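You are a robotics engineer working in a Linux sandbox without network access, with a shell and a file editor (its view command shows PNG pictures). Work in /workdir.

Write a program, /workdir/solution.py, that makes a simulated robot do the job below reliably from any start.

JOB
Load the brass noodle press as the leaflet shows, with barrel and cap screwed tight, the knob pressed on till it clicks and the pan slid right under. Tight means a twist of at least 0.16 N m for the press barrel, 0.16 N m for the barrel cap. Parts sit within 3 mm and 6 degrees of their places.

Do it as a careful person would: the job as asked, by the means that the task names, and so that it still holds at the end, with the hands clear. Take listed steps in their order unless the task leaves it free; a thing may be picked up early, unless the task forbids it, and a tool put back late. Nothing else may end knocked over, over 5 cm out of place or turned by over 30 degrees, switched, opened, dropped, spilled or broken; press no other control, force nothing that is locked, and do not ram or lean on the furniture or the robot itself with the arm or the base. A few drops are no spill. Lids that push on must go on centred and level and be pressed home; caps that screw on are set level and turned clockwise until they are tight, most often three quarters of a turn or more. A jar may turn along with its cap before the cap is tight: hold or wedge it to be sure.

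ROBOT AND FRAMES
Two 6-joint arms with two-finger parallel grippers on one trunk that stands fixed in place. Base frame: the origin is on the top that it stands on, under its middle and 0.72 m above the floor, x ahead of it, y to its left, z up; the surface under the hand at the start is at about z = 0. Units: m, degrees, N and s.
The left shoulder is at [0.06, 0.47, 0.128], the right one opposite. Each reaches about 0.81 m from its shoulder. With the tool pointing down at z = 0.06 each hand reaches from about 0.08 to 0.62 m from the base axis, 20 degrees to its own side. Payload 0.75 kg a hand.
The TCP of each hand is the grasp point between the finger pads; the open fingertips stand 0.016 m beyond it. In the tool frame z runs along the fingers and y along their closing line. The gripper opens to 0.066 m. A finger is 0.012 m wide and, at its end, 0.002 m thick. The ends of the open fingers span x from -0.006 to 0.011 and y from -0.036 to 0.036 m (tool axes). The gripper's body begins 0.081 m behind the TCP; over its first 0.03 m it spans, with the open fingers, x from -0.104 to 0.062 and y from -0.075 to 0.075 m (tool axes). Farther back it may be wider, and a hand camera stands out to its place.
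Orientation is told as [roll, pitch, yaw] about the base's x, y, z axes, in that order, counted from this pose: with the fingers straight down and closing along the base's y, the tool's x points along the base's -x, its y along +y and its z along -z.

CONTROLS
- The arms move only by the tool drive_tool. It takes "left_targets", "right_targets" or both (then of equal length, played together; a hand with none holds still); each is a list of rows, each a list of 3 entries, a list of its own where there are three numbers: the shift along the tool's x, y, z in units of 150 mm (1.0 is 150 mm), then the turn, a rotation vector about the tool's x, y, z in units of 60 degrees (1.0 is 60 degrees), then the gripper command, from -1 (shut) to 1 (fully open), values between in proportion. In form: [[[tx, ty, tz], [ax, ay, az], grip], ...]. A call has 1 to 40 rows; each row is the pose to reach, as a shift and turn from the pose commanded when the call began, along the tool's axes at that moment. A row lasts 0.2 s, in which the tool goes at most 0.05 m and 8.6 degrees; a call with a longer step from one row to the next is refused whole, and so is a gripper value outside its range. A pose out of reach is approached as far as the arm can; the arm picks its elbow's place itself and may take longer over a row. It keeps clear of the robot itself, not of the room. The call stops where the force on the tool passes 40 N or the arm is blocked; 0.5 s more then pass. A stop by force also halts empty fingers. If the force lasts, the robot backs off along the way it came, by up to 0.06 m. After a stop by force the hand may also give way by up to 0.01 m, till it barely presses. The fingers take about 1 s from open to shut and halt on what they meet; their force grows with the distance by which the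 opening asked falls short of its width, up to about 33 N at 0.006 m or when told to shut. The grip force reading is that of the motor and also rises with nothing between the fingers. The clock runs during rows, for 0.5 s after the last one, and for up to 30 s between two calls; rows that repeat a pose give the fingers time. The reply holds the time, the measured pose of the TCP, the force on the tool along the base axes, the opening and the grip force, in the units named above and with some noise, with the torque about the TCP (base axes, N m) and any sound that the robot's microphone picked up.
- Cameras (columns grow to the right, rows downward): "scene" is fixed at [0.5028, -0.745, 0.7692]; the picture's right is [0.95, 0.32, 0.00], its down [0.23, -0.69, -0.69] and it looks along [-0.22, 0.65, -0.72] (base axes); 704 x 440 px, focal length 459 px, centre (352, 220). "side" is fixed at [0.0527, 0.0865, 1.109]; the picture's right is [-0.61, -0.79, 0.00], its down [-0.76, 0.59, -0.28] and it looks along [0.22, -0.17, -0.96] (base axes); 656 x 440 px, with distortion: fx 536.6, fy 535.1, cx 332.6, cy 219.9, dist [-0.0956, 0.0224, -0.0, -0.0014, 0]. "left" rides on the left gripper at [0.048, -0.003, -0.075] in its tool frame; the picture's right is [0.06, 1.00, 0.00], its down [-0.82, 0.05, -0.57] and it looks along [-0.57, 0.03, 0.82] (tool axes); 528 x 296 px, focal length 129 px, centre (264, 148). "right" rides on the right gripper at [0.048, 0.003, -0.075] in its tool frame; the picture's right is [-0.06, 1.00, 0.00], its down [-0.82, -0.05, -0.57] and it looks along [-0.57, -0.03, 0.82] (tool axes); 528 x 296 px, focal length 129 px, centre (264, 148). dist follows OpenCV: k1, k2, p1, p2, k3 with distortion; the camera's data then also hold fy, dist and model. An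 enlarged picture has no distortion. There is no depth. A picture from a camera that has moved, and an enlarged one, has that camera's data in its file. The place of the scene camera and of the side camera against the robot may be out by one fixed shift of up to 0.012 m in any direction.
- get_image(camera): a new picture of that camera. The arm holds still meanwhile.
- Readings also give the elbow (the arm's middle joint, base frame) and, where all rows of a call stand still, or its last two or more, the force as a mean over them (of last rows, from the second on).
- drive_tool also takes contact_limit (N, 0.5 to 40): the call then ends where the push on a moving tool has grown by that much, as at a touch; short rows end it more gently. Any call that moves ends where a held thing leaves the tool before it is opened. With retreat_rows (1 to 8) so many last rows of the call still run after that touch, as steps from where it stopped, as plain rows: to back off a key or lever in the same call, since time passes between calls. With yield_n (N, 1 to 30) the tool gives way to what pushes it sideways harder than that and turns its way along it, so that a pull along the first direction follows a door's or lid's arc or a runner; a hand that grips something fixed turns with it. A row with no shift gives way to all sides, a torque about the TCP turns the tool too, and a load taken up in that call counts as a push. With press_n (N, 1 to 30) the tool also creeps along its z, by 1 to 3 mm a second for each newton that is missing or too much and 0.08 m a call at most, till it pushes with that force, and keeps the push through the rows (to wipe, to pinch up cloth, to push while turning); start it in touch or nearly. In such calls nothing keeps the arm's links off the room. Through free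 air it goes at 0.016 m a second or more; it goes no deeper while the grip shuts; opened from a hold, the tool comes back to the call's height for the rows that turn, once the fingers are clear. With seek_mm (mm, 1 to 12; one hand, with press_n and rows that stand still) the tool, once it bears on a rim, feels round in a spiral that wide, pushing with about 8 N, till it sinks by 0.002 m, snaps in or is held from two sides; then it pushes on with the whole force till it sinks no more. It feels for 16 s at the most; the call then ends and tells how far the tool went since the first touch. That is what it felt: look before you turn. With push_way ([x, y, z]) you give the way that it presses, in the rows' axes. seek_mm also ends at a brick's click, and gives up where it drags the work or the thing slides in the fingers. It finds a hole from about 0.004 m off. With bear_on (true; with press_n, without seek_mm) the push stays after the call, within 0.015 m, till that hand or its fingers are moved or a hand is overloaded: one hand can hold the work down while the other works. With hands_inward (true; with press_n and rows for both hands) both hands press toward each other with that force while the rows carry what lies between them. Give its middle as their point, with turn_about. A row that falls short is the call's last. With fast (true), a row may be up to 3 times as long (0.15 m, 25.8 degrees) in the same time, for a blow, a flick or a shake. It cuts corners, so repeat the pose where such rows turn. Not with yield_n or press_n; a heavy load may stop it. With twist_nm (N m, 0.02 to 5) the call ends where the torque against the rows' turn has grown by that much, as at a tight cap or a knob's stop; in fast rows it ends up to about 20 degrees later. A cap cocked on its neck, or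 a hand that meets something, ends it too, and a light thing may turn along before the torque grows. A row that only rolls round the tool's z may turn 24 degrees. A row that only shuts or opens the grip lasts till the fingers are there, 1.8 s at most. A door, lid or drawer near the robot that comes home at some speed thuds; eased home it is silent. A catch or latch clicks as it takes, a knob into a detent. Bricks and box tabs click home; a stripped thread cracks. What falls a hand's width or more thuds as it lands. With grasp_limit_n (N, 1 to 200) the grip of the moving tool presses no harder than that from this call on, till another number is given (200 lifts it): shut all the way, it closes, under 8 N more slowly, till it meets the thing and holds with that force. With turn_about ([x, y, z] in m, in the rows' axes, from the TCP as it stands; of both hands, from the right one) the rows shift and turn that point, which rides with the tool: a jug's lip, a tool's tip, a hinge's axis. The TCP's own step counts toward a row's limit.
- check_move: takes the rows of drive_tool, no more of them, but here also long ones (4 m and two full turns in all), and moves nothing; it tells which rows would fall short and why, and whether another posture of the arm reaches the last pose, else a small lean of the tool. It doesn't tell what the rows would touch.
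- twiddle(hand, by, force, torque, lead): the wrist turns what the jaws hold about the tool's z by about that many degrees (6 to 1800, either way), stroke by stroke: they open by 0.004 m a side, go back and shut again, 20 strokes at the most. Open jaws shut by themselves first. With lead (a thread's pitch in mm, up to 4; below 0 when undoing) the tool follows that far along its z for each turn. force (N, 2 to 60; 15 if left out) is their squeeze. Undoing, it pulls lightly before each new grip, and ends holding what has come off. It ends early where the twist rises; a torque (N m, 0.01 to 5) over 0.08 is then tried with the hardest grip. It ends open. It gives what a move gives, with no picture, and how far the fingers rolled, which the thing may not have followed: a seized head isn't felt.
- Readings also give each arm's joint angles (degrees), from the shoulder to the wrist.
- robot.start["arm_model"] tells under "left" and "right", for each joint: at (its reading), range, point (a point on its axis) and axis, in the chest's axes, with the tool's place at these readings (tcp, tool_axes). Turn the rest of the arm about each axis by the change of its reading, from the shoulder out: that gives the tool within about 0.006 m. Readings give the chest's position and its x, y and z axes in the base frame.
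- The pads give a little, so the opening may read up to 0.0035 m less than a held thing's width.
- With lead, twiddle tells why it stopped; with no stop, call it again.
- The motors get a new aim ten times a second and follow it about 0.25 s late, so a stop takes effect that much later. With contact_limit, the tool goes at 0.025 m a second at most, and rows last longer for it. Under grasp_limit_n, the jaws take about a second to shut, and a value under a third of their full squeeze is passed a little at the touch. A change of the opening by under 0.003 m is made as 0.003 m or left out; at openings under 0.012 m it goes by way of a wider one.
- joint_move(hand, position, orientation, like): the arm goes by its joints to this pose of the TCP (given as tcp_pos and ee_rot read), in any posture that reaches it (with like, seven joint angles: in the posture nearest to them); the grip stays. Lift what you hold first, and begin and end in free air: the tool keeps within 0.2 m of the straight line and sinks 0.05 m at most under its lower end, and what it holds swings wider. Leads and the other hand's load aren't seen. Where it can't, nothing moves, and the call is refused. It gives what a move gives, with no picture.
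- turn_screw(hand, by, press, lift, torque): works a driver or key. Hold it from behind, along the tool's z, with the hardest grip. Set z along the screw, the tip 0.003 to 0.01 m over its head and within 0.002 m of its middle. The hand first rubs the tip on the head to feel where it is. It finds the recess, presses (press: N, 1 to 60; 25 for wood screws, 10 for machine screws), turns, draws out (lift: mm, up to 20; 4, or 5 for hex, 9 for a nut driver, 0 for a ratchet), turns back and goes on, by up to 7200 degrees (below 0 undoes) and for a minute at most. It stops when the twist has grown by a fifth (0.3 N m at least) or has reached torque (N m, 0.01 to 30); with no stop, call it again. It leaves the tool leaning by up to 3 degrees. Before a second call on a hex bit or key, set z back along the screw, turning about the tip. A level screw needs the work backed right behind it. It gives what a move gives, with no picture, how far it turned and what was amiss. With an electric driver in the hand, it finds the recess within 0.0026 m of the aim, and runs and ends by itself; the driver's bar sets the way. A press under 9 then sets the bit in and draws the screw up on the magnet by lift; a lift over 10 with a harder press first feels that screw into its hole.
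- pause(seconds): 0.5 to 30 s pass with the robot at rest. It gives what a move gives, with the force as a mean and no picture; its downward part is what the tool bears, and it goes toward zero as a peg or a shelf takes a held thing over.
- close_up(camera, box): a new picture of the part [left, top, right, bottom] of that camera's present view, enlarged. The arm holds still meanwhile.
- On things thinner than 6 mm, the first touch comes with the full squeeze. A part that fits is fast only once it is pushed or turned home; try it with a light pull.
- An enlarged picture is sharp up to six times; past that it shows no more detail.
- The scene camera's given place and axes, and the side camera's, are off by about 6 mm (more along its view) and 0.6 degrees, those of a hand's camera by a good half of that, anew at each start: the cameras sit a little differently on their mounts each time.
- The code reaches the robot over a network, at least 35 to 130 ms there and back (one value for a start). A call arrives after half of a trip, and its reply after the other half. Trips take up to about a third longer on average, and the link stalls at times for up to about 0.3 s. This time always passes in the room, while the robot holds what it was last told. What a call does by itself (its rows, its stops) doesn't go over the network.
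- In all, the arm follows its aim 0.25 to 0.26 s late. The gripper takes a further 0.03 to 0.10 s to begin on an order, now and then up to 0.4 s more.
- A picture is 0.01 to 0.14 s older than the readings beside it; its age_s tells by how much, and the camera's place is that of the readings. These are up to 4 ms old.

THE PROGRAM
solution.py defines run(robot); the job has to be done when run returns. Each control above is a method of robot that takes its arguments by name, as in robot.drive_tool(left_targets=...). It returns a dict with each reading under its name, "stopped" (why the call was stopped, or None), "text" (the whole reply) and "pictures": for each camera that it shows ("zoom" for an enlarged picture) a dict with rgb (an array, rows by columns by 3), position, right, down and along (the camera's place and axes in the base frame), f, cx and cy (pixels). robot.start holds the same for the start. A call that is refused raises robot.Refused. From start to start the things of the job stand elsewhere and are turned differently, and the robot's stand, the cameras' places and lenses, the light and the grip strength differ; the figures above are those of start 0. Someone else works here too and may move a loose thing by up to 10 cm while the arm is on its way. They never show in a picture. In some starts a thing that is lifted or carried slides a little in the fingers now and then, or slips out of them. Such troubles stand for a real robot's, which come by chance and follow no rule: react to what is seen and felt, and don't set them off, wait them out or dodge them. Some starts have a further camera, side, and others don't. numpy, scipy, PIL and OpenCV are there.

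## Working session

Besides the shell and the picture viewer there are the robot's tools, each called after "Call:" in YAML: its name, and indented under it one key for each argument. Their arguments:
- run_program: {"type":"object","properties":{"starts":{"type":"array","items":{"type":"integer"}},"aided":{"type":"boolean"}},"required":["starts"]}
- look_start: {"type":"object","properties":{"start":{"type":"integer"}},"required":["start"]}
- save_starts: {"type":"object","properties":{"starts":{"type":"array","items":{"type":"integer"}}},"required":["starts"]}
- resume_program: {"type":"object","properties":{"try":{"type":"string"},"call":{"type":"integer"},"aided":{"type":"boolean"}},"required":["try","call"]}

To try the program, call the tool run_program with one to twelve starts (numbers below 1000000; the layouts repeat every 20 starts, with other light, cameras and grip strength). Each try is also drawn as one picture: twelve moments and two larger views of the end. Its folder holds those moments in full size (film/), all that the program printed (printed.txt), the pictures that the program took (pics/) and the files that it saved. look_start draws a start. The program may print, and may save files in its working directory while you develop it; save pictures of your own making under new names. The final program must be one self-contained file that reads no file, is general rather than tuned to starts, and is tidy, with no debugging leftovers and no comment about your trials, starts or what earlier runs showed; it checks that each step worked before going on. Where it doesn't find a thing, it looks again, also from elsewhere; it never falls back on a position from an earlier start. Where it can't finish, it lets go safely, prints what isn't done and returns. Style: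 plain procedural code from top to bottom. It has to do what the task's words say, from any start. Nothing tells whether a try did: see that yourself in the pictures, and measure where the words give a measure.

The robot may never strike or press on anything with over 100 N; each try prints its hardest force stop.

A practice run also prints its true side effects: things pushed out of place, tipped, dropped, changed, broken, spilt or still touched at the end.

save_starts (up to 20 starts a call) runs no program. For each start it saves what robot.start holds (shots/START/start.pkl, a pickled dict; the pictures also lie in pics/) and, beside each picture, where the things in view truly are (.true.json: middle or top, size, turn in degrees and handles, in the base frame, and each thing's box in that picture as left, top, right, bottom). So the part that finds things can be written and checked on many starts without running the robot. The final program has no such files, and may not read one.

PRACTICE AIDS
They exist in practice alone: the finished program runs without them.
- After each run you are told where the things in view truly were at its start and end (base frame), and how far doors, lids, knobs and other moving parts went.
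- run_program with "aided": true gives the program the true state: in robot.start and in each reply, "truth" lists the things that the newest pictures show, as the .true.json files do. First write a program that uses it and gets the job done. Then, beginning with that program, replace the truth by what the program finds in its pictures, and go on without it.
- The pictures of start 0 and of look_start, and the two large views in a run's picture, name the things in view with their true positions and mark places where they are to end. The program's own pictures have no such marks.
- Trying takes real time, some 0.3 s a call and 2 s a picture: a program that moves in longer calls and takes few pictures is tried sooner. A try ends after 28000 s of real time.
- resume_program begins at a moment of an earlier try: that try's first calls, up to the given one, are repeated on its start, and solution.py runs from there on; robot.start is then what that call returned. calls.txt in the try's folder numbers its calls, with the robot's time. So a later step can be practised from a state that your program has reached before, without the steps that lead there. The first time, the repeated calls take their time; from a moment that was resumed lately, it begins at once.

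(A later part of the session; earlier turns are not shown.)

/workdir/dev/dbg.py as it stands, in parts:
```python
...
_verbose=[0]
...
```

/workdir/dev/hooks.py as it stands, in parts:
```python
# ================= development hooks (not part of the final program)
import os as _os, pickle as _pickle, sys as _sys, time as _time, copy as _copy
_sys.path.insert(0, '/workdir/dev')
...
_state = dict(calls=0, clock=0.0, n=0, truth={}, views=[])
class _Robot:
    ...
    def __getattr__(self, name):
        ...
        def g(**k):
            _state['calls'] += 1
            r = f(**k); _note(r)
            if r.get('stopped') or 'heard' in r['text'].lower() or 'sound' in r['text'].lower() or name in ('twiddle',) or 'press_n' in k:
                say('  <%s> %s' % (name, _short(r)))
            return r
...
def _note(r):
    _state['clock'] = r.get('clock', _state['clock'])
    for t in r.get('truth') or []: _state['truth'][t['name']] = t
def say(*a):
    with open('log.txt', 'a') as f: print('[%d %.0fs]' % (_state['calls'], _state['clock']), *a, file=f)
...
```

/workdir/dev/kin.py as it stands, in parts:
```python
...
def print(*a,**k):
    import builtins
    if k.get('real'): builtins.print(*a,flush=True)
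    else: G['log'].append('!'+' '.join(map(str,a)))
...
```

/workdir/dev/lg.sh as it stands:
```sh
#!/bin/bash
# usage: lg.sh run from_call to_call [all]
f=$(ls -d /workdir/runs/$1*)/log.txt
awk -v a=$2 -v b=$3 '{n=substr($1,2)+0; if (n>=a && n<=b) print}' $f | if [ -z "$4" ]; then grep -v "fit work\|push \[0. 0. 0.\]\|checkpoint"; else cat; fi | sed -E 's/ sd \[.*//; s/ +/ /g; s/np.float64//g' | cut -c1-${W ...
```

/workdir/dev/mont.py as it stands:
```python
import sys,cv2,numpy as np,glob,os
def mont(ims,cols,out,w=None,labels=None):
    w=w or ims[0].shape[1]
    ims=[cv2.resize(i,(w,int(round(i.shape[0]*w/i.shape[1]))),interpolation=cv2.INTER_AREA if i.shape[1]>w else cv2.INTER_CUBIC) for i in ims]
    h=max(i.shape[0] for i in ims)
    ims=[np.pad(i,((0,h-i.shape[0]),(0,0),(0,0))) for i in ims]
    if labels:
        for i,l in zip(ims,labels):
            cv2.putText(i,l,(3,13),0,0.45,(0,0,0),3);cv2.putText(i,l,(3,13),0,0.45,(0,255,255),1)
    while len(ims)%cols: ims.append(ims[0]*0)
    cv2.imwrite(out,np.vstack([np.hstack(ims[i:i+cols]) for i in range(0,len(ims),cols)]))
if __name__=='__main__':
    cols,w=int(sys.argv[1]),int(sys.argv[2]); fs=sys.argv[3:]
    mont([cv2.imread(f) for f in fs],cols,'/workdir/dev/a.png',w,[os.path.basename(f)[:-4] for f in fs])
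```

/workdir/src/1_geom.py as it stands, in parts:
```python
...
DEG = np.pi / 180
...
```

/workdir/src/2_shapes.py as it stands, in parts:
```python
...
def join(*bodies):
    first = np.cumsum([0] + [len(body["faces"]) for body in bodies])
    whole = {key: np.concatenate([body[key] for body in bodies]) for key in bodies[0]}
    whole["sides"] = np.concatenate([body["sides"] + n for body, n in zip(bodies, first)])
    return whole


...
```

```bash
cd /workdir && dev/lg.sh 037_start41 670 1010; ls runs/037_start41/ | head -100
```

```text
[673 640s] DONE knob truth ([0.18, -0.049, 0.23], 0, 59.0)
[673 640s] ===== pan cpu 63
[673 640s] PLAN pan right 14 14.999999999999998 None 0.2s
[675 645s] fit pan 0.79 n139 moved [-0.94 2.15 -1.11] [-0.13 -0.11 0.16]
[677 647s] fit pan 0.85 n101 moved [ 0.32 -2.11 1.49] [-0.03 -0.29 0.09]
[681 650s] creep [13.95 9.42 10.45] -> [ 0.2 -0.72 0.17] rot [-2.8 4.76 3.14] in 4 elbow 123
[682 650s] fit pan 0.81 n109 moved [ 0.7 -0.22 0.48] [-0.27 -0.23 -0.4 ]
[688 655s] creep [-0.81 -0.61 26.93] -> [0.17 1.21 0.14] rot [-1.97 4.6 3.71] in 6 elbow 126
[689 655s] fit pan 0.79 n130 moved [-0.41 -0.62 0.57] [-0.1 0.06 -0.27]
[692 657s] creep [0.28 1.79 7.68] -> [0.68 1.58 7.36] rot [-2.34 4.25 3.53] in 3 elbow 126
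[692 657s] PRINT Setback: the fingers do not get round the pan.
[717 685s] SURVEY {'pan': ([341.0, -397.0, 20.0], 0)} stand [179.29 -53.38]
[717 685s] PLAN pan right 14 14.999999999999998 None 0.2s
[719 693s] fit pan 0.69 n140 moved [-1.19 4.1 -1.65] [ 0.24 -0.04 -0.69]
[721 694s] fit pan 0.64 n112 moved [ 0.53 -2.17 1.1 ] [-0.01 -0.51 0.66]
[725 698s] creep [-0. 2.2 15.89] -> [-0.12 -0.53 -1.19] rot [-0.65 0.49 -0.51] in 4 elbow 125
[726 698s] fit pan 0.81 n98 moved [-0.05 -1.77 1.13] [-0.11 -0.33 -0.1 ]
[735 705s] creep [-0.03 1.19 24.73] -> [-1.42 -0.57 -2.13] rot [-1.19 1.02 -0.46] in 9 elbow 127
[736 705s] fit pan 0.76 n133 moved [-0.92 -1.21 0.34] [-0.28 0.47 -0.44]
[740 708s] creep [-1.16 0.53 5.84] -> [ 0.34 -0.12 0.43] rot [-1.33 0.26 0.03] in 4 elbow 127
[741 709s] GRASP pan right opening 13.4 est [ 161.61 -319.92 20.65] truth ([0.342, -0.374, 0.02], 0, 178.0) tilt 6
[780 740s] PRINT Setback: row 1 steps farther than a row can; nothing moved.
[789 752s] creep [-0.38 -0.64 15.88] -> [-2.45 2.71 10.48] rot [ 0.21 -0.33 -0.18] in 3 elbow 139
[812 779s] SURVEY {'pan': ([236.0, -255.0, 21.0], 0)} stand [179.29 -53.38]
[812 779s] PLAN pan right 14 14.999999999999998 None 0.2s
[814 791s] fit pan 0.77 n144 moved [ 0.29 -2.17 -1.45] [ 0.46 0.23 -1.15]
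[816 792s] fit pan 0.62 n112 moved [ 2.61 -0.9 0.92] [-0.52 -0.06 0.02]
[820 796s] creep [-3.88 0.76 17.88] -> [ 0.38 -0.36 -0.15] rot [ 0.09 -1.37 0.05] in 4 elbow 134
[821 796s] fit pan 0.84 n102 moved [ 1.36 -0.55 1.23] [-0.06 -0.01 0.01]
[826 800s] creep [-0.98 0.17 25.84] -> [-0.05 -0.01 0.37] rot [ 0.31 -1.81 0.04] in 5 elbow 137
[827 800s] fit pan 0.90 n128 moved [0.95 0.14 0.5 ] [-0.08 0.1 0.31]
[831 803s] creep [-1.04 0.14 7.77] -> [-0. -0.17 -0.72] rot [ 0.39 -2.03 -0.2 ] in 4 elbow 137
[832 804s] GRASP pan right opening 13.4 est [ 38.06 -205.06 22.11] truth ([0.219, -0.257, 0.02], 0, -89.0) tilt 6
[868 836s] fit pan 0.82 n123 moved [ 0.57 -0.11 -1.37] [ 0.04 -0.13 0.14]
[873 840s] creep [-3.36 1.04 19.49] -> [ 0.07 0.28 -0.29] rot [ 0.1 -0.71 -0.07] in 5 elbow 98
[874 840s] fit pan 0.84 n116 moved [ 0.08 0. -0.2 ] [-0.28 0.08 0.05]
[880 844s] creep [-0.04 0.2 26.43] -> [-0.23 -0.11 0.26] rot [ 0.38 -0.71 -0.09] in 6 elbow 101
[881 844s] fit pan 0.88 n112 moved [ 0.36 -0.04 0.06] [ 0.01 0.06 -0.39]
[884 847s] creep [-0.59 -0.54 8.14] -> [-0.69 -0.65 7.44] rot [ 0.36 -0.77 0.3 ] in 3 elbow 101
[884 847s] PRINT Setback: the fingers do not get round the pan.
[893 867s] fit pan 0.44 n278 moved [-2.48 0.03 -1.05] [-0.06 -0.13 -0.3 ]
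[893 867s] INSPECT pan True [-57.69 -3.29 14.78] 0.9 truth ([0.095, -0.054, 0.034], 0, -86.0)
[895 875s] fit pan 0.80 n130 moved [ 0.74 0.98 -0.94] [0.52 0.09 0.92]
[900 879s] creep [-0.64 -0.87 17.06] -> [ 0.39 0.18 -0.52] rot [-0.45 -0.02 -0.97] in 5 elbow 98
[901 879s] fit pan 0.80 n114 moved [ 0.11 0.3 -0.01] [0.2 0. 0.38]
[909 885s] creep [ 0.24 0.42 26.6 ] -> [-0.08 -0.25 3.44] rot [-1.16 0.01 -1.41] in 8 elbow 100
[910 885s] fit pan 0.77 n109 moved [ 0.59 -0.06 0.37] [-0.14 -0.08 0.28]
[912 887s] creep [-0.65 0.08 11.16] -> [-0.65 -0.13 10.76] rot [-1.01 0.08 -1.69] in 2 elbow 100
[912 887s] PRINT Setback: the fingers do not get round the pan.
[921 904s] fit pan 0.63 n287 moved [-3.35 -0.52 0.06] [-0.13 0.03 -1.28]
[921 904s] INSPECT pan True [-59.61 -2.59 14.27] 0.5 truth ([0.095, -0.054, 0.034], 0, -86.0)
[923 912s] fit pan 0.62 n128 moved [ 1.45 0.34 -0.41] [0.46 0.17 0.56]
[927 915s] creep [-0.6 2.26 14.28] -> [ 0.29 -0.16 -0.18] rot [-1.21 -0.48 -0.8 ] in 4 elbow 98
[928 915s] fit pan 0.81 n115 moved [1.13 0.14 0.24] [ 0.11 -0.07 0.33]
[936 921s] creep [-0.84 0.15 26.41] -> [ 0.61 -0.2 3.04] rot [-1.49 -0.75 -1.1 ] in 8 elbow 100
[937 921s] fit pan 0.82 n107 moved [0.73 0.05 0.42] [-0.27 0.06 -0.18]
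[940 923s] creep [-0.13 -0.59 10.52] -> [-0.14 -0.91 10.02] rot [-1.32 -0.83 -0.92] in 3 elbow 100
[940 923s] PRINT Setback: the fingers do not get round the pan.
[949 940s] fit pan 0.60 n285 moved [-3.48 -0.53 -0.2 ] [-0.12 -0.02 -0.71]
[949 940s] INSPECT pan True [-59.78 -2.59 14.31] 0.3 truth ([0.095, -0.054, 0.034], 0, -86.0)
[951 948s] fit pan 0.66 n129 moved [ 1.52 0.49 -0.45] [0.49 0.18 0.57]
[956 952s] creep [-0.3 1.4 15.02] -> [ 0.21 0.04 -0.64] rot [-1.03 -0.5 -1.01] in 5 elbow 98
[957 952s] fit pan 0.64 n114 moved [ 0.29 0.11 -0.13] [ 0. -0.15 0.33]
[968 961s] creep [-0.05 0.33 25.98] -> [ 0.16 -0.31 1.61] rot [-1.23 -0.41 -1.31] in 11 elbow 100
[969 961s] fit pan 0.75 n112 moved [ 1.06 -0.21 0.56] [-0.29 0. -0.32]
[972 963s] creep [-0.87 -0.61 9.03] -> [-0.67 -0.81 8.54] rot [-0.94 -0.41 -1. ] in 3 elbow 100
[972 963s] PRINT Setback: the fingers do not get round the pan.
[981 980s] fit pan 0.60 n286 moved [-2.87 -0.21 -0.02] [-0.12 0. -0.43]
[981 980s] INSPECT pan True [-59.78 -2.41 14.27] 0.2 truth ([0.095, -0.054, 0.034], 0, -86.0)
[983 988s] fit pan 0.64 n133 moved [ 1.46 0.53 -0.51] [0.51 0.1 0.34]
[987 991s] creep [ 1.47 0.46 16.01] -> [-0.17 -0.71 -0.95] rot [-0.66 -0.03 -0.75] in 4 elbow 99
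[988 991s] fit pan 0.65 n110 moved [ 0.67 -0.42 0.03] [-0.05 -0.06 -0.02]
[995 996s] creep [-0.81 -0.34 25.26] -> [-0.22 0.07 4.28] rot [-0.71 0.09 -0.78] in 7 elbow 100
[996 996s] fit pan 0.80 n108 moved [0.89 0.1 0.44] [-0.27 -0. 0.4 ]
[998 998s] creep [-1.15 0.34 11.82] -> [-1.15 0.13 11.52] rot [-0.44 0.09 -1.19] in 2 elbow 100
[998 998s] PRINT Setback: the fingers do not get round the pan.
[998 998s] PRINT Stopping: the pan could not be fitted. Not fitted: pan
[1003 1010s] END cpu 111
calls.txt
ck_barrel.pkl
ck_bearings.pkl
ck_cap.pkl
ck_die_cup.pkl
ck_dough.pkl
ck_knob.pkl
ck_piston.pkl
ck_survey.pkl
film
film.png
log.txt
ov_001_387_work_83.jpg
ov_002_387_work_83.jpg
ov_003_387_work_83.jpg
ov_004_392_piston_77.jpg
ov_005_392_piston_77.jpg
ov_006_392_piston_77.jpg
ov_007_392_piston_76.jpg
ov_008_392_piston_76.jpg
ov_009_392_piston_76.jpg
ov_010_394_cap_74.jpg
ov_011_396_cap_03.jpg
ov_012_650_work_79.jpg
ov_013_650_work_79.jpg
ov_014_650_work_79.jpg
ov_015_675_pan_78.jpg
ov_016_677_pan_84.jpg
ov_017_682_pan_81.jpg
ov_018_689_pan_79.jpg
ov_019_759_work_80.jpg
ov_020_759_work_42.jpg
ov_021_759_work_42.jpg
ov_022_778_work_72.jpg
ov_023_778_work_86.jpg
ov_024_778_work_72.jpg
ov_025_778_work_72.jpg
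ov_026_846_work_80.jpg
ov_027_846_work_70.jpg
ov_028_846_work_70.jpg
ov_029_850_work_71.jpg
ov_030_850_work_66.jpg
ov_031_850_work_66.jpg
ov_032_868_pan_81.jpg
ov_033_874_pan_84.jpg
ov_034_881_pan_88.jpg
ov_035_893_pan_44.jpg
ov_036_893_pan_44.jpg
ov_037_893_pan_44.jpg
ov_038_895_pan_79.jpg
ov_039_901_pan_79.jpg
ov_040_910_pan_76.jpg
ov_041_921_pan_62.jpg
ov_042_921_pan_62.jpg
ov_043_921_pan_62.jpg
ov_044_923_pan_62.jpg
ov_045_928_pan_81.jpg
ov_046_937_pan_81.jpg
ov_047_949_pan_59.jpg
ov_048_949_pan_59.jpg
ov_049_949_pan_59.jpg
ov_050_951_pan_66.jpg
ov_051_957_pan_63.jpg
ov_052_969_pan_75.jpg
ov_053_981_pan_60.jpg
ov_054_981_pan_60.jpg
ov_055_981_pan_60.jpg
ov_056_983_pan_63.jpg
ov_057_988_pan_65.jpg
ov_058_996_pan_79.jpg
pics
printed.txt
solution.py
```

```bash
cd /workdir && python3 dev/mont.py 2 800 runs/037_start41/ov_01[78]_*.jpg runs/037_start41/ov_03[34]_*.jpg runs/037_start41/ov_040*.jpg runs/037_start41/ov_058*.jpg; sed -n 686,694p runs/037_start41/calls.txt | cut -c1-400; sed -n 876,886p runs/037_start41/calls.txt | cut -c1-400
```

```text
686 653.0 s drive_tool
687 653.8 s drive_tool
688 654.6 s drive_tool
689 654.6 s close_up
690 655.5 s drive_tool
691 656.2 s drive_tool
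692 657.0 s drive_tool
693 658.3 s drive_tool
694 659.9 s drive_tool
876 842.1 s drive_tool
877 842.9 s drive_tool
878 843.7 s drive_tool
879 844.4 s drive_tool
880 844.5 s close_up
881 845.3 s drive_tool
882 846.1 s drive_tool
883 846.8 s drive_tool
884 848.0 s drive_tool
885 849.3 s drive_tool
886 851.3 s drive_tool
```

View /workdir/dev/a.png

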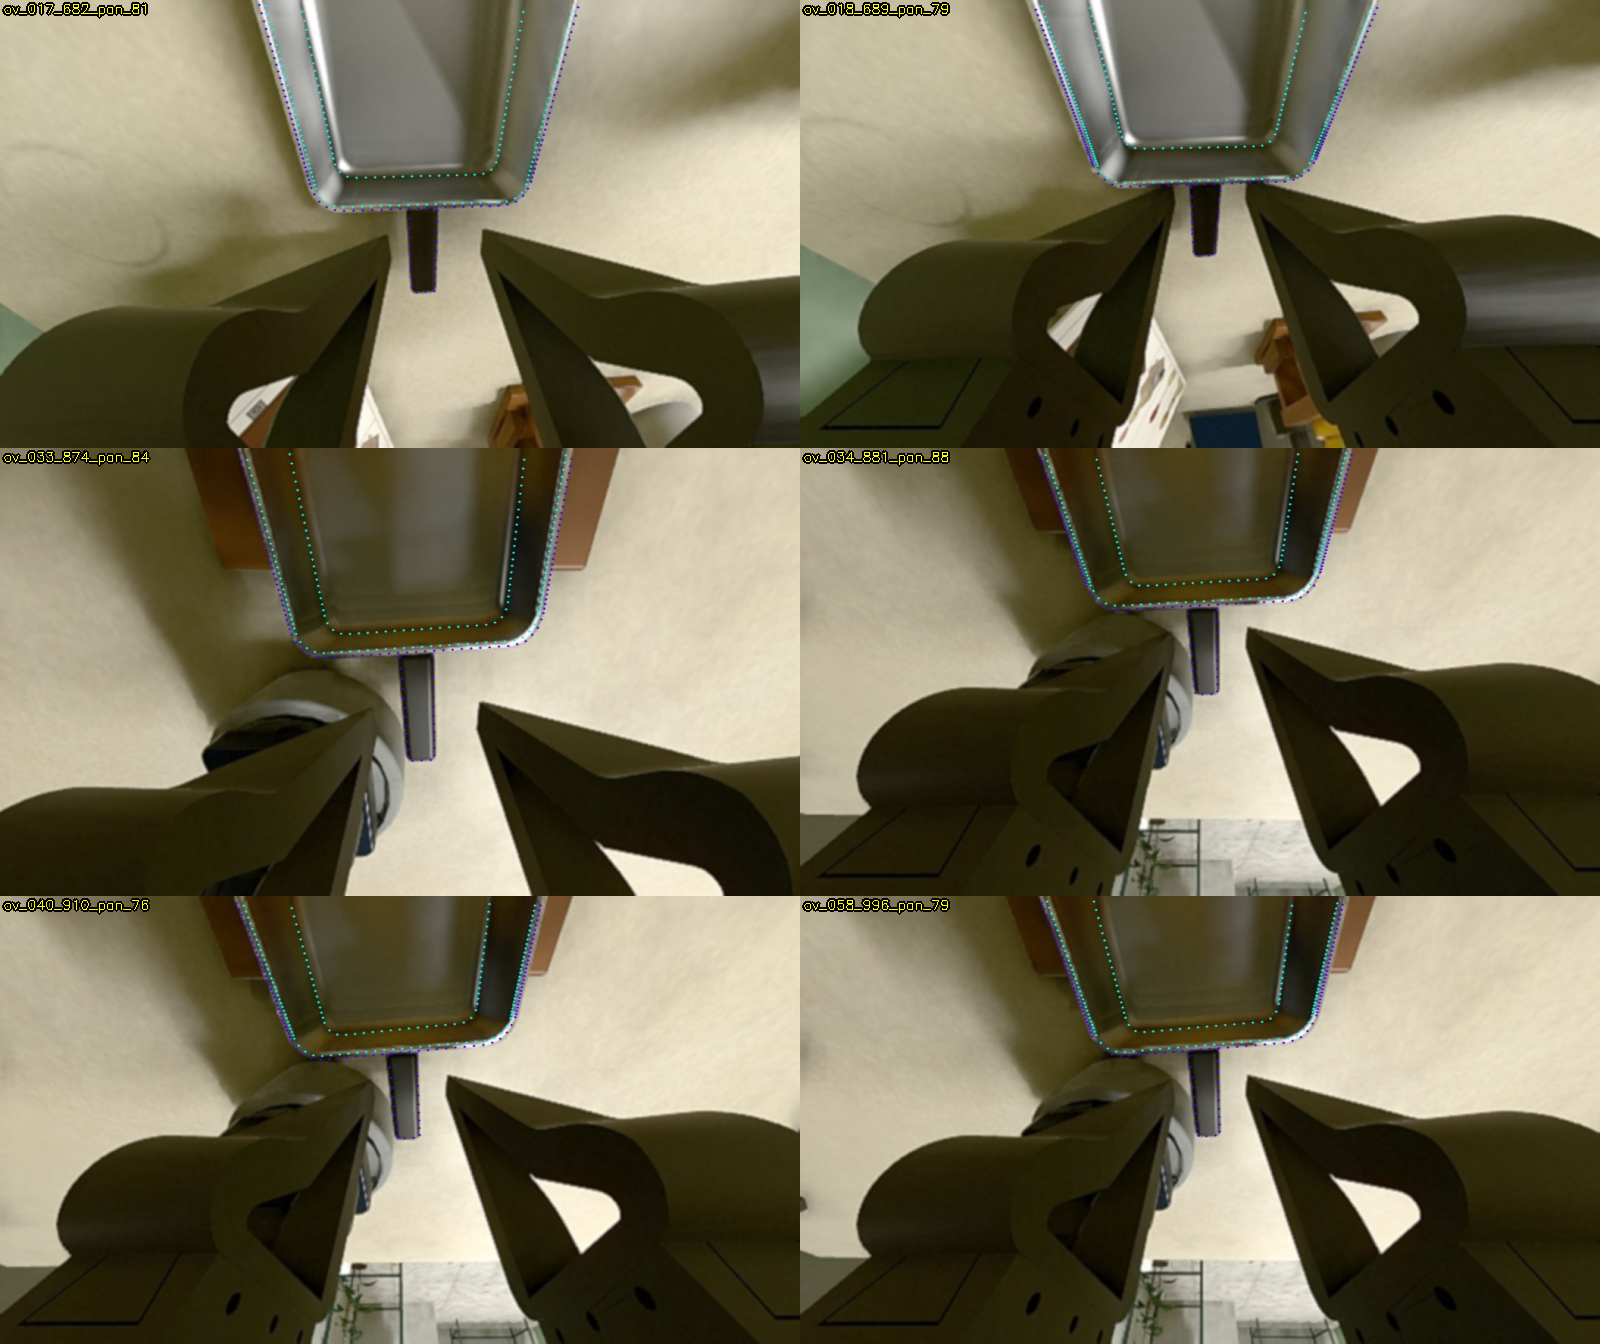

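```bash
cd /workdir && cat > solution.py <<'EOF'
import numpy as np, cv2
def run(robot):
    s=robot.start
    print(s['text'][:1500])
    hand=min(('left','right'),key=lambda h:s[h+'_tcp_pos'][2])
    g=2*0.034/0.066-1
    print(robot.check_move(**{hand+'_targets':[[[0,0,0.01/0.15],[0,0,0],g]]})['text'][:800])
    for k in range(4):
        r=robot.drive_tool(**{hand+'_targets':[[[0,0,0.003/0.15],[0,0,0],g]]})
        print(k,' | '.join(l for l in r['text'].split('\n') if l.startswith(hand) or not l.startswith(('left','right','chest','truth'))))
    for cam in ('scene','side'):
        if cam in ('scene','side'):
            try:
                p=robot.get_image(camera=cam)['pictures'][cam]
                R=np.c_[p['right'],p['down'],p['along']]
                q=R.T@(np.array([0.04,-0.04,0.1])-p['position']); u=p['cx']+p['f']*q[0]/q[2]; v=p['cy']+p['f']*q[1]/q[2]
                z=robot.close_up(camera=cam,box=[u-100,v-70,u+100,v+70])['pictures']['zoom']
                cv2.imwrite('z_%s.png'%cam,z['rgb'][...,::-1])
            except Exception as e: print(e)
EOF
```

```text
(no output)
```

Call:
resume_program:
  try: "037_start41"
  call: 881
  aided: true

```text
start 41: the program ran to its end; ended at 850 s after 9 calls; force stops 1, the hardest at 44 N; side effects: none; picture: runs/038_start41/film.png
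truly, at the start (base frame, m): die cup middle [0.183, 0.201, 0.009], turned 157.0 degrees; pandan dough middle [0.039, -0.082, 0.023], turned -102.0 degrees; piston middle [0.124, 0.083, 0.044], turned 42.0 degrees; catch pan middle [0.332, -0.373, 0.02], turned 180.0 degrees; press barrel middle [0.311, 0.057, 0.026], turned 93.0 degrees; barrel cap middle [0.024, -0.2, 0.009], turned 178.0 degrees; push knob middle [0.14, -0.241, 0.016], turned 57.0 degrees; leaflet middle [0.479, -0.05, 0.133], turned -87.0 degrees; flat dough saucer middle [0.09, 0.25, 0.003], turned -90.0 degrees; colander middle [0.47, 0.39, 0.063], turned -82.0 degrees
truly, at the end (base frame, m): die cup middle [0.18, -0.05, 0.099], turned 149.0 degrees; piston middle [0.18, -0.049, 0.182], turned 39.0 degrees; catch pan middle [0.095, -0.051, 0.034], turned -87.0 degrees; press barrel middle [0.18, -0.05, 0.13], turned 135.0 degrees; barrel cap middle [0.18, -0.05, 0.169], turned 145.0 degrees; push knob middle [0.18, -0.049, 0.23], turned 59.0 degrees; flat dough saucer middle [0.09, 0.25, 0.003], turned -90.0 degrees; colander middle [0.47, 0.39, 0.063], turned -82.0 degrees; leaflet middle [0.479, -0.05, 0.133], turned -87.0 degrees
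tcp_pos: [0.2359, 0.4904, 0.298]
left_ee_rot: [4.7, -0.4, 1.8]
left_ft_force: [0.6, 0.9, -0.7]
left_moment: [-0.01, 0.04, -0.03]
left_grip_width: 0.0396
left_gripper_force: 0.0
left_joint angles: [-1.4, -32.8, 0.0, 106.4, -4.9, 106.0, -1.0]
left_elbow: [-0.0521, 0.467, 0.412]
right_tcp_pos: [0.0511, -0.0543, 0.0728]
right_ee_rot: [-0.7, 2.2, -175.3]
right_ft_force: [-0.1, 1.0, 3.2]
right_moment: [-0.23, 0.03, -0.01]
right_grip_width: 0.0344
right_gripper_force: 0.1
right_joint angles: [92.3, 16.3, 0.0, 98.8, -2.5, 64.2, -91.4]
right_elbow: [0.054, -0.329, 0.3992]
right joints allow a turn about the tool's z of: [10.0, -10.0]
chest position: [0.0001, 0.0001, 0.1279]
chest axes: [[1.0, 0.0, 0.0], [0.0, 1.0, 0.0], [0.0, 0.0, 1.0]]
stops so far: 1, the hardest at 44 N
every row is in reach
0 clock: 847.6 | right_tcp_pos: [0.0513, -0.0554, 0.07] | right_ee_rot: [-0.7, 2.2, -175.3] | right_ft_force: [-0.3, 0.6, 2.0] | right_moment: [-0.21, 0.03, -0.02] | right_grip_width: 0.0344 | right_gripper_force: 0.0 | right_joint angles: [92.3, 16.3, 0.0, 99.3, -2.5, 63.6, -91.4] | right_elbow: [0.054, -0.329, 0.3992] | right joints allow a turn about the tool's z of: [10.0, -10.0] | stops so far: 1, the hardest at 44 N
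1 clock: 848.4 | right_tcp_pos: [0.051, -0.055, 0.0673] | right_ee_rot: [-0.7, 2.2, -175.2] | right_ft_force: [-0.2, 0.3, 2.2] | right_moment: [-0.17, 0.05, -0.01] | right_grip_width: 0.0344 | right_gripper_force: 0.2 | right_joint angles: [92.3, 16.6, 0.0, 99.4, -2.5, 63.2, -91.4] | right_elbow: [0.0539, -0.327, 0.3989] | right joints allow a turn about the tool's z of: [10.0, 0.0] | stops so far: 1, the hardest at 44 N
2 clock: 849.2 | right_tcp_pos: [0.0512, -0.0546, 0.0646] | right_ee_rot: [-0.7, 2.2, -175.2] | right_ft_force: [0.1, 0.7, 2.5] | right_moment: [-0.2, 0.04, -0.04] | right_grip_width: 0.0344 | right_gripper_force: 0.1 | right_joint angles: [92.3, 16.9, 0.0, 99.6, -2.5, 62.7, -91.4] | right_elbow: [0.0539, -0.3261, 0.398] | right joints allow a turn about the tool's z of: [10.0, 0.0] | stops so far: 1, the hardest at 44 N
3 clock: 849.9 | right_tcp_pos: [0.0511, -0.0543, 0.0609] | right_ee_rot: [-0.7, 2.2, -175.2] | right_ft_force: [-0.2, 1.4, 3.2] | right_moment: [-0.19, 0.06, -0.05] | right_grip_width: 0.0344 | right_gripper_force: 0.0 | right_joint angles: [92.3, 17.3, 0.0, 99.8, -2.5, 62.1, -91.4] | right_elbow: [0.0541, -0.3241, 0.397] | right joints allow a turn about the tool's z of: [10.0, 0.0] | stops so far: 1, the hardest at 44 N
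```

```bash
cd /workdir && grep -n "stopped\|<" runs/037_start41/log.txt | cut -c1-300 | head -20; cat runs/037_start41/printed.txt | head -30; grep -n "refused\|stop" runs/037_start41/calls.txt | head; cat build.sh
```

```text
252:[665 626s]   <drive_tool> right joints allow a turn about the tool's z of: [170.0, -170.0] | heard: snap stopped=None
Setback: the cap is not where it was.
Setback: the fingers do not get round the pan.
Setback: row 1 steps farther than a row can; nothing moved.
Setback: the fingers do not get round the pan.
Setback: the fingers do not get round the pan.
Setback: the fingers do not get round the pan.
Setback: the fingers do not get round the pan.
Setback: the fingers do not get round the pan.
Stopping: the pan could not be fitted. Not fitted: pan
#!/bin/bash
# usage: build.sh            final program
#        build.sh dev/x.py   with development hooks
cd /workdir
if [ $# -eq 0 ]; then cat src/*.py > solution.py; else cat src/*.py dev/hooks.py "$@" > solution.py; fi
python3 -m py_compile solution.py && python3 -m pyflakes solution.py 2>/dev/null | head
```

```bash
cd /workdir && python3 - <<'EOF'
import re
p='dev/dbg.py'; s=open(p).read()
s=s.replace("""            r = f(**k); _note(r)
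            if r.get('stopped') or 'heard' in r['text'].lower() or 'sound' in r['text'].lower() or name in ('twiddle',) or 'press_n' in k:
""","""            try: r = f(**k)
            except self.Refused as e:
                _state['calls'] -= 1; say('  REFUSED', name, str(k)[:300], ''.join(_tb.format_stack(limit=6)[:-1]).replace('\\n',' ')[-700:]); raise
            _note(r)
            odd = [l for l in r['text'].split('\\n') if l.strip() and not l.startswith(('left_', 'right_', 'chest', 'clock', 'truth', 'left joints allow', 'right joints allow', 'stops so far'))]
            if r.get('stopped') or (odd and name == 'drive_tool'):
""").replace("import os as _os,","import traceback as _tb, os as _os,")
open(p,'w').write(s)
EOF
cat > dev/r.py <<'EOF'
_RESUME='/workdir/runs/037_start41/ck_knob.pkl'; _verbose[0]=1
_st2=steer
def steer(arm,move,point):
    c0=arm['command'].copy(); r0=arm['read'].copy()
    r=_st2(arm,move,point)
    say('      cmd',(arm['command']-c0)/DEG,'got',(arm['read']-r0)/DEG,'way',arm['way'],'lag',(arm['command']-arm['read'])/DEG)
    return r
EOF
./build.sh dev/dbg.py dev/whole.py dev/r.py
```

```text
(no output)
```

Call:
resume_program:
  try: "037_start41"
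  call: 673
  aided: true

```text
start 41: the program ran to its end; ended at 990 s after 347 calls; force stops 2, the hardest at 45 N; side effects: none; picture: runs/039_start41/film.png
truly, at the start (base frame, m): die cup middle [0.183, 0.201, 0.009], turned 157.0 degrees; pandan dough middle [0.039, -0.082, 0.023], turned -102.0 degrees; piston middle [0.124, 0.083, 0.044], turned 42.0 degrees; catch pan middle [0.332, -0.373, 0.02], turned 180.0 degrees; press barrel middle [0.311, 0.057, 0.026], turned 93.0 degrees; barrel cap middle [0.024, -0.2, 0.009], turned 178.0 degrees; push knob middle [0.14, -0.241, 0.016], turned 57.0 degrees; leaflet middle [0.479, -0.05, 0.133], turned -87.0 degrees; flat dough saucer middle [0.09, 0.25, 0.003], turned -90.0 degrees; colander middle [0.47, 0.39, 0.063], turned -82.0 degrees
truly, at the end (base frame, m): die cup middle [0.18, -0.05, 0.099], turned 149.0 degrees; pandan dough middle [0.18, -0.05, 0.116], turned -80.0 degrees; piston middle [0.18, -0.049, 0.182], turned 39.0 degrees; catch pan middle [0.094, -0.055, 0.034], turned -86.0 degrees; press barrel middle [0.18, -0.05, 0.13], turned 135.0 degrees; barrel cap middle [0.18, -0.05, 0.169], turned 145.0 degrees; push knob middle [0.18, -0.049, 0.23], turned 59.0 degrees; colander middle [0.47, 0.39, 0.063], turned -82.0 degrees; flat dough saucer middle [0.09, 0.25, 0.003], turned -90.0 degrees
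Setback: the fingers do not get round the pan.
Setback: row 1 steps farther than a row can; nothing moved.
Setback: the right hand ran into something.
Setback: the right hand ran into something.
Setback: the fingers do not get round the pan.
Setback: the fingers do not get round the pan.
Setback: the fingers do not get round the pan.
Stopping: the pan could not be fitted. Not fitted: pan
```

```bash
cd /workdir && W=420 dev/lg.sh 039_start41 682 694; echo; W=900 dev/lg.sh 039_start41 745 800 | grep -v "steer\|cmd"; echo;  W=330 dev/lg.sh 039_start41 801 900 | grep -v "   steer" | tail -50
```

```text
[682 650s] steer [-0.2 0.35 -1.62] -> [-0.3 -0.86 0.43] rot [-2.76 4.43 3.11] Fz 2
[682 650s] cmd [ 0. 0.18 0.16 0.15 -0.31 -0.11] got [ 0.01 0.06 0.2 0.05 -0.17 0.06] way [ 1. 1. 1. 1. -1. -1.] lag [-0.35 -4.04 4.04 -0.19 0.12 3.44]
[682 650s] creep [13.33 9.54 10.62] -> [-0.3 -0.86 0.43] rot [-2.76 4.43 3.11] in 5 elbow 124
[683 650s] fit pan 0.80 n109 moved [ 0.39 -0.48 0.54] [ 0.14 -0.08 -0.61]
[684 651s] steer [ 0.83 0.19 -8.06] -> [-0.79 -0.46 20.07] rot [-2.79 4.32 3.69] Fz 3
[684 651s] cmd [-0. 0.89 0.74 0.08 -1.85 -0.22] got [-0.07 0.68 0.72 0.12 -1.6 -0.25] way [ 1. 1. 1. 1. -1. -1.] lag [-0.27 -3.83 4.07 -0.24 -0.13 3.47]
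[685 652s] steer [ 0.38 0.22 -6.02] -> [ 0.38 -0.13 13.57] rot [-2.8 4.32 3.57] Fz 4
[685 652s] cmd [ 0. 0.69 0.54 0.12 -1.34 -0.19] got [-0.02 0.94 0.33 0.08 -1.28 -0.07] way [ 1. 1. 1. 1. -1. -1.] lag [-0.25 -4.09 4.27 -0.2 -0.19 3.35]
[686 652s] steer [-0.15 0.05 -4.07] -> [ 0.26 -0.16 10.28] rot [-2.8 4.31 3.56] Fz 3
[686 652s] cmd [-0. 0.48 0.35 0.09 -0.79 -0.13] got [ 0.01 0.37 0.31 0.04 -0.67 -0.07] way [ 1. 1. 1. 1. -1. -1.] lag [-0.26 -3.97 4.32 -0.15 -0.31 3.29]
[687 653s] steer [-0.11 0.06 -4. ] -> [0.45 0. 6.58] rot [-2.81 4.31 3.55] Fz 3
[687 653s] cmd [ 0. 0.48 0.34 0.09 -0.79 -0.13] got [ 0.02 0.48 0.26 0.05 -0.74 -0.07] way [ 1. 1. 1. 1. -1. -1.] lag [-0.28 -3.97 4.39 -0.11 -0.36 3.23]
[688 654s] steer [-0.18 -0. -4. ] -> [0.24 0.18 2.79] rot [-2.72 4.31 3.54] Fz 3
[688 654s] cmd [ 0. 0.49 0.33 0.08 -0.77 -0.12] got [-0.01 0.43 0.36 0.17 -0.81 -0.18] way [ 1. 1. 1. 1. -1. -1.] lag [-0.27 -3.9 4.35 -0.19 -0.31 3.28]
[689 655s] steer [-0.09 -0.07 -2.79] -> [-0.48 0.17 0.49] rot [-2.72 4.31 3.43] Fz 5
[689 655s] cmd [ 0. 0.35 0.22 0.03 -0.53 -0.07] got [ 0.05 0.17 0.33 0.04 -0.51 0.08] way [ 1. 1. 1. 1. -1. -1.] lag [-0.32 -3.73 4.25 -0.2 -0.34 3.13]
[689 655s] creep [-1.29 -0.3 26.87] -> [-0.48 0.17 0.49] rot [-2.72 4.31 3.43] in 6 elbow 126
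[690 655s] fit pan 0.79 n124 moved [-0.28 -0.86 0.65] [-0.11 0.41 0.34]
[691 656s] steer [ 0.01 -0.49 -2.39] -> [0.2 1.17 7.37] rot [-2.51 3.8 3.18] Fz 12
[691 656s] cmd [ 0. 0.3 0.18 -0.12 -0.44 0.03] got [-0.02 0.05 0.08 0.09 -0.24 -0.19] way [ 1. 1. 1. 1. -1. -1.] lag [-0.3 -3.48 4.35 -0.41 -0.54 3.35]
[692 656s] steer [-0.12 -0.69 -2.21] -> [0.51 1.36 7.16] rot [-2.51 3.7 3.07] Fz 18
[692 656s] cmd [ 0. 0.28 0.17 -0.17 -0.35 0.07] got [ 0.03 0.02 0.02 -0.03 -0.14 0.14] way [ 1. 1. 1. 1. -1. -1.] lag [-0.33 -3.23 4.5 -0.55 -0.74 3.27]
[693 657s] steer [-0.35 -0.94 -2.15] -> [0.72 1.44 7.06] rot [-2.61 3.6 3.06] Fz 27
[693 657s] cmd [-0. 0.27 0.16 -0.23 -0.26 0.12] got [ 0.09 0.01 0. -0.15 -0.09 0.18] way [ 1. 1. 1. 1. -1. -1.] lag [-0.42 -2.97 4.66 -0.63 -0.91 3.22]
[694 658s] steer [-0.54 -1.07 -2.12] -> [0.72 1.24 7.06] rot [-2.61 3.6 3.06] Fz 28
[694 658s] cmd [ 0. 0.27 0.16 -0.25 -0.19 0.14] got [-0.03 -0.01 0.02 -0. -0. -0.03] way [ 1. 1. 1. 1. -1. -1.] lag [-0.38 -2.69 4.81 -0.88 -1.1 3.39]
[694 658s] creep [-0.02 0.97 7.97] -> [0.72 1.24 7.06] rot [-2.61 3.6 3.06] in 4 elbow 126
[694 658s] PRINT Setback: the fingers do not get round the pan.

[797 750s] <drive_tool> right joints allow a turn about the tool's z of: [60.0, -60.0] | stops so far: 1 | stopped in row 1 (right hand): the arm was blocked; the commanded pose is now the measured one stopped=stopped in row 1 (right hand): the arm was blocked; the commanded pose is now the measured one

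[847 793s] steer [ 0.23 0.17 -3.27] -> [0.58 0.29 8.1 ] rot [-0.11 0.16 -0.28] Fz 5
[847 793s] cmd [-0. 0.51 0.28 -0.03 -0.86 0.01] got [-0.21 0.44 0.23 0.09 -0.98 -0.16] way [-1. 1. 1. 1. -1. -1.] lag [-0.05 0.15 0.17 -0.1 -0.57 -0.19]
[848 793s] steer [-0.23 -0.12 -2.43] -> [0.5 0.1 7.8] rot [-0.01 0.06 -0.28] Fz 20
[848 793s] cmd [ 0. 0.38 0.2 0.06 -0.53 -0.05] got [ 0.03 -0.08 0.16 -0.04 -0.22 0.06] way [-1. 1. 1. 1. -1. -1.] lag [-0.08 0.62 0.21 0. -0.88 -0.29]
[849 794s] steer [-0.2 -0.04 -2.34] -> [0.82 0.6 7.6 ] rot [ 0.09 -0.04 -0.38] Fz 34
[849 794s] cmd [-0. 0.37 0.19 0.07 -0.53 -0.05] got [ 0.02 0.05 -0. -0.04 -0.18 0.15] way [-1. 1. 1. 1. -1. -1.] lag [-0.1 0.94 0.41 0.11 -1.22 -0.49]
[850 795s] <drive_tool> right joints allow a turn about the tool's z of: [290.0, -50.0] | stops so far: 3, the hardest at 45 N | stopped in row 1 (right hand): the force on the tool passed its limit at 45 N (the readings are from after the stop); the commanded pose is now the measured one stopped=stopped in row 1 (right hand): t
[850 795s] steer [-0.43 -0.31 -2.28] -> [0.96 0.87 7.49] rot [ 0.09 -0.24 -0.48] Fz -1
[850 795s] cmd [ 0.18 -1.34 -0.88 -0.33 1.07 0.73] got [ 0.15 0.01 0.02 -0.22 -0.13 0.4 ] way [0. 0. 0. 0. 0. 0.] lag [-0.07 -0.4 -0.49 0. -0.03 -0.16]
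[850 795s] PRINT Setback: the right hand ran into something.
[857 803s] steer [ 0.75 1.53 -4.44] -> [ 0.47 -0.63 10.09] rot [-0.57 0.39 -0.06] Fz 2
[857 803s] cmd [ 0. 0.67 0.38 0.07 -1.52 -0.08] got [-0.09 1.07 0.04 -0.06 -1.01 -0.06] way [-1. 1. 1. 1. -1. -1.] lag [ 0.01 -0.36 0.29 0.16 -0.78 -0.02]
[858 803s] steer [-0.2 0.27 -3.03] -> [ 0.33 -0.49 7.8 ] rot [-0.07 0.2 -0.19] Fz 11
[858 803s] cmd [ 0. 0.47 0.25 0.13 -0.76 -0.1 ] got [-0.02 0.02 0.55 0.13 -1.1 -0. ] way [-1. 1. 1. 1. -1. -1.] lag [ 0.03 0.1 -0.01 0.17 -0.44 -0.12]
[859 804s] steer [-0.13 0.2 -2.34] -> [ 0.46 -0.26 7.7 ] rot [ 0.13 0.1 -0.19] Fz 18
[859 804s] cmd [-0. 0.37 0.19 0.09 -0.59 -0.08] got [-0.01 -0.08 0.11 0.03 -0.25 -0.03] way [-1. 1. 1. 1. -1. -1.] lag [ 0.04 0.56 0.07 0.23 -0.78 -0.17]
[860 805s] steer [-0.18 0.1 -2.31] -> [1.44 1.18 7.19] rot [ 0.63 -0.19 -0.41] Fz 25
[860 805s] cmd [ 0. 0.37 0.19 0.09 -0.56 -0.07] got [-0.03 0.01 0.11 0.01 -0.71 0.16] way [-1. 1. 1. 1. -1. -1.] lag [ 0.07 0.91 0.14 0.31 -0.63 -0.41]
[861 806s] steer [-1.22 -1. -2.16] -> [1.53 1.28 6.99] rot [ 0.63 -0.09 -0.51] Fz 28
[861 806s] cmd [-0. 0.35 0.18 0.21 -0.12 -0.14] got [-0.08 0.09 -0.04 0.11 0.01 -0.05] way [-1. 1. 1. 1. -1. -1.] lag [ 0.15 1.17 0.36 0.41 -0.75 -0.5 ]
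[861 806s] creep [-0.86 -1.75 14.79] -> [1.53 1.28 6.99] rot [ 0.63 -0.09 -0.51] in 5 elbow 139
[884 833s] SURVEY {'pan': ([235.0, -256.0, 21.0], 0)} stand [179.29 -53.38]
[884 833s] PLAN pan right 14 14.999999999999998 None 0.2s
[886 843s] fit pan 0.75 n143 moved [ 0.44 -2.42 -1.48] [ 0.49 0.25 -1.1 ]
[888 845s] fit pan 0.68 n112 moved [ 2.65 -0.49 1.1 ] [-0.54 0.11 0.4 ]
[889 846s] steer [ 2.75 -2.24 -4.89] -> [-1.91 0.06 9.8 ] rot [ 0.52 -0.77 -0.26] Fz 3
[889 846s] cmd [ 0. 1.46 0.51 -1.03 -0.97 0.42] got [-0.03 0.41 0.98 -0.58 -1.45 -0.01] way [ 1. 1. 1. 1. -1. -1.] lag [-0.18 -0.09 -0.05 -0.31 0. 0.01]
[890 846s] steer [ 1.65 -0.05 -4. ] -> [ 0.37 -0.39 6.38] rot [ 0.13 -1.39 -0.22] Fz 3
[890 846s] cmd [ 0. 0.44 0.42 -0.37 -1.12 0.08] got [ 0.11 0.53 0.19 -0.77 -0.78 0.41] way [ 1. 1. 1. 1. -1. -1.] lag [-0.3 -0.18 0.18 0.09 -0.34 -0.32]
[891 847s] steer [-0.15 0.16 -4. ] -> [ 0.39 -1.14 2.19] rot [ 0.13 -1.49 -0.33] Fz 3
[891 847s] cmd [-0. 0.48 0.43 0.12 -0.91 -0.15] got [-0.03 0.33 0.61 -0.04 -1. 0.02] way [ 1. 1. 1. 1. -1. -1.] lag [-0.27 -0.04 0. 0.25 -0.25 -0.48]
[892 848s] steer [-0.23 0.68 -2.19] -> [-0.09 -0.29 -0. ] rot [ 0.52 -1.49 -0.29] Fz 4
[892 848s] cmd [-0. 0.27 0.23 0.22 -0.61 -0.17] got [ 0.02 0.13 0.37 0.3 -0.81 -0.27] way [ 1. 1. 1. 1. -1. -1.] lag [-0.29 0.1 -0.13 0.17 -0.05 -0.39]
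[892 848s] creep [-3.06 2.49 16.31] -> [-0.09 -0.29 -0. ] rot [ 0.52 -1.49 -0.29] in 4 elbow 135
[893 848s] fit pan 0.89 n102 moved [ 1.39 -0.64 1.13] [-0.2 0.05 -0.48]
[894 849s] steer [ 1.08 0.17 -7.82] -> [ 0.12 0.07 17.68] rot [ 0.71 -1.56 0.17] Fz 3
[894 849s] cmd [-0. 0.97 0.8 -0.13 -1.97 -0.11] got [-0.26 1.27 0.65 0.09 -1.89 -0.46] way [ 1. 1. 1. 1. -1. -1.] lag [-0.03 -0.2 0.01 -0.05 -0.13 -0.04]
[895 850s] steer [-0.05 -0.03 -5.3 ] -> [ 0.54 0.63 12.58] rot [ 0.8 -1.57 0.14] Fz 3
[895 850s] cmd [-0. 0.7 0.52 0.1 -1.2 -0.17] got [-0.05 0.75 0.43 0.14 -1.24 -0.22] way [ 1. 1. 1. 1. -1. -1.] lag [ 0.02 -0.24 0.11 -0.1 -0.1 0.01]
[896 850s] steer [-0.24 -0.28 -4. ] -> [ 0.23 -0.42 8.89] rot [ 0.69 -1.58 0.14] Fz 4
[896 850s] cmd [ 0. 0.55 0.38 0.08 -0.82 -0.12] got [-0.02 0.36 0.5 -0.02 -0.78 -0.08] way [ 1. 1. 1. 1. -1. -1.] lag [ 0.04 -0.06 -0. -0. -0.14 -0.03]
[897 851s] steer [-0.09 0.17 -4. ] -> [ 0.34 -0.17 5.2 ] rot [ 0.69 -1.59 0.12] Fz 3
[897 851s] cmd [ 0. 0.56 0.37 0.13 -0.95 -0.17] got [ 0.02 0.56 0.29 0.06 -0.85 -0.08] way [ 1. 1. 1. 1. -1. -1.] lag [ 0.02 -0.06 0.08 0.07 -0.24 -0.12]
[898 852s] steer [-0.14 0.07 -4. ] -> [ 0.36 -0.19 1.6 ] rot [ 0.78 -1.59 0. ] Fz 3
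[898 852s] cmd [-0. 0.57 0.36 0.13 -0.92 -0.17] got [-0.05 0.45 0.39 0.14 -0.92 -0.1 ] way [ 1. 1. 1. 1. -1. -1.] lag [ 0.07 0.06 0.05 0.06 -0.24 -0.18]
[899 853s] steer [-0.14 0.08 -1.6 ] -> [-0.14 -0.31 0.71] rot [ 0.78 -1.59 -0. ] Fz 5
[899 853s] cmd [-0. 0.24 0.14 0.09 -0.37 -0.09] got [ 0.08 0.06 0.15 0.02 -0.22 0.05] way [ 1. 1. 1. 1. -1. -1.] lag [-0.01 0.23 0.04 0.13 -0.38 -0.32]
[900 853s] steer [ 0.06 0.12 -1.2 ] -> [-0.14 -0.11 0.51] rot [ 0.78 -1.6 -0. ] Fz 14
[900 853s] cmd [-0. 0.17 0.11 0.04 -0.31 -0.05] got [ 0.03 0.06 -0.01 0. -0.05 0.02] way [ 1. 1. 1. 1. -1. -1.] lag [-0.04 0.35 0.16 0.16 -0.65 -0.39]
[900 853s] creep [-1.5 -0.23 26.07] -> [-0.14 -0.11 0.51] rot [ 0.78 -1.6 -0. ] in 7 elbow 137
```

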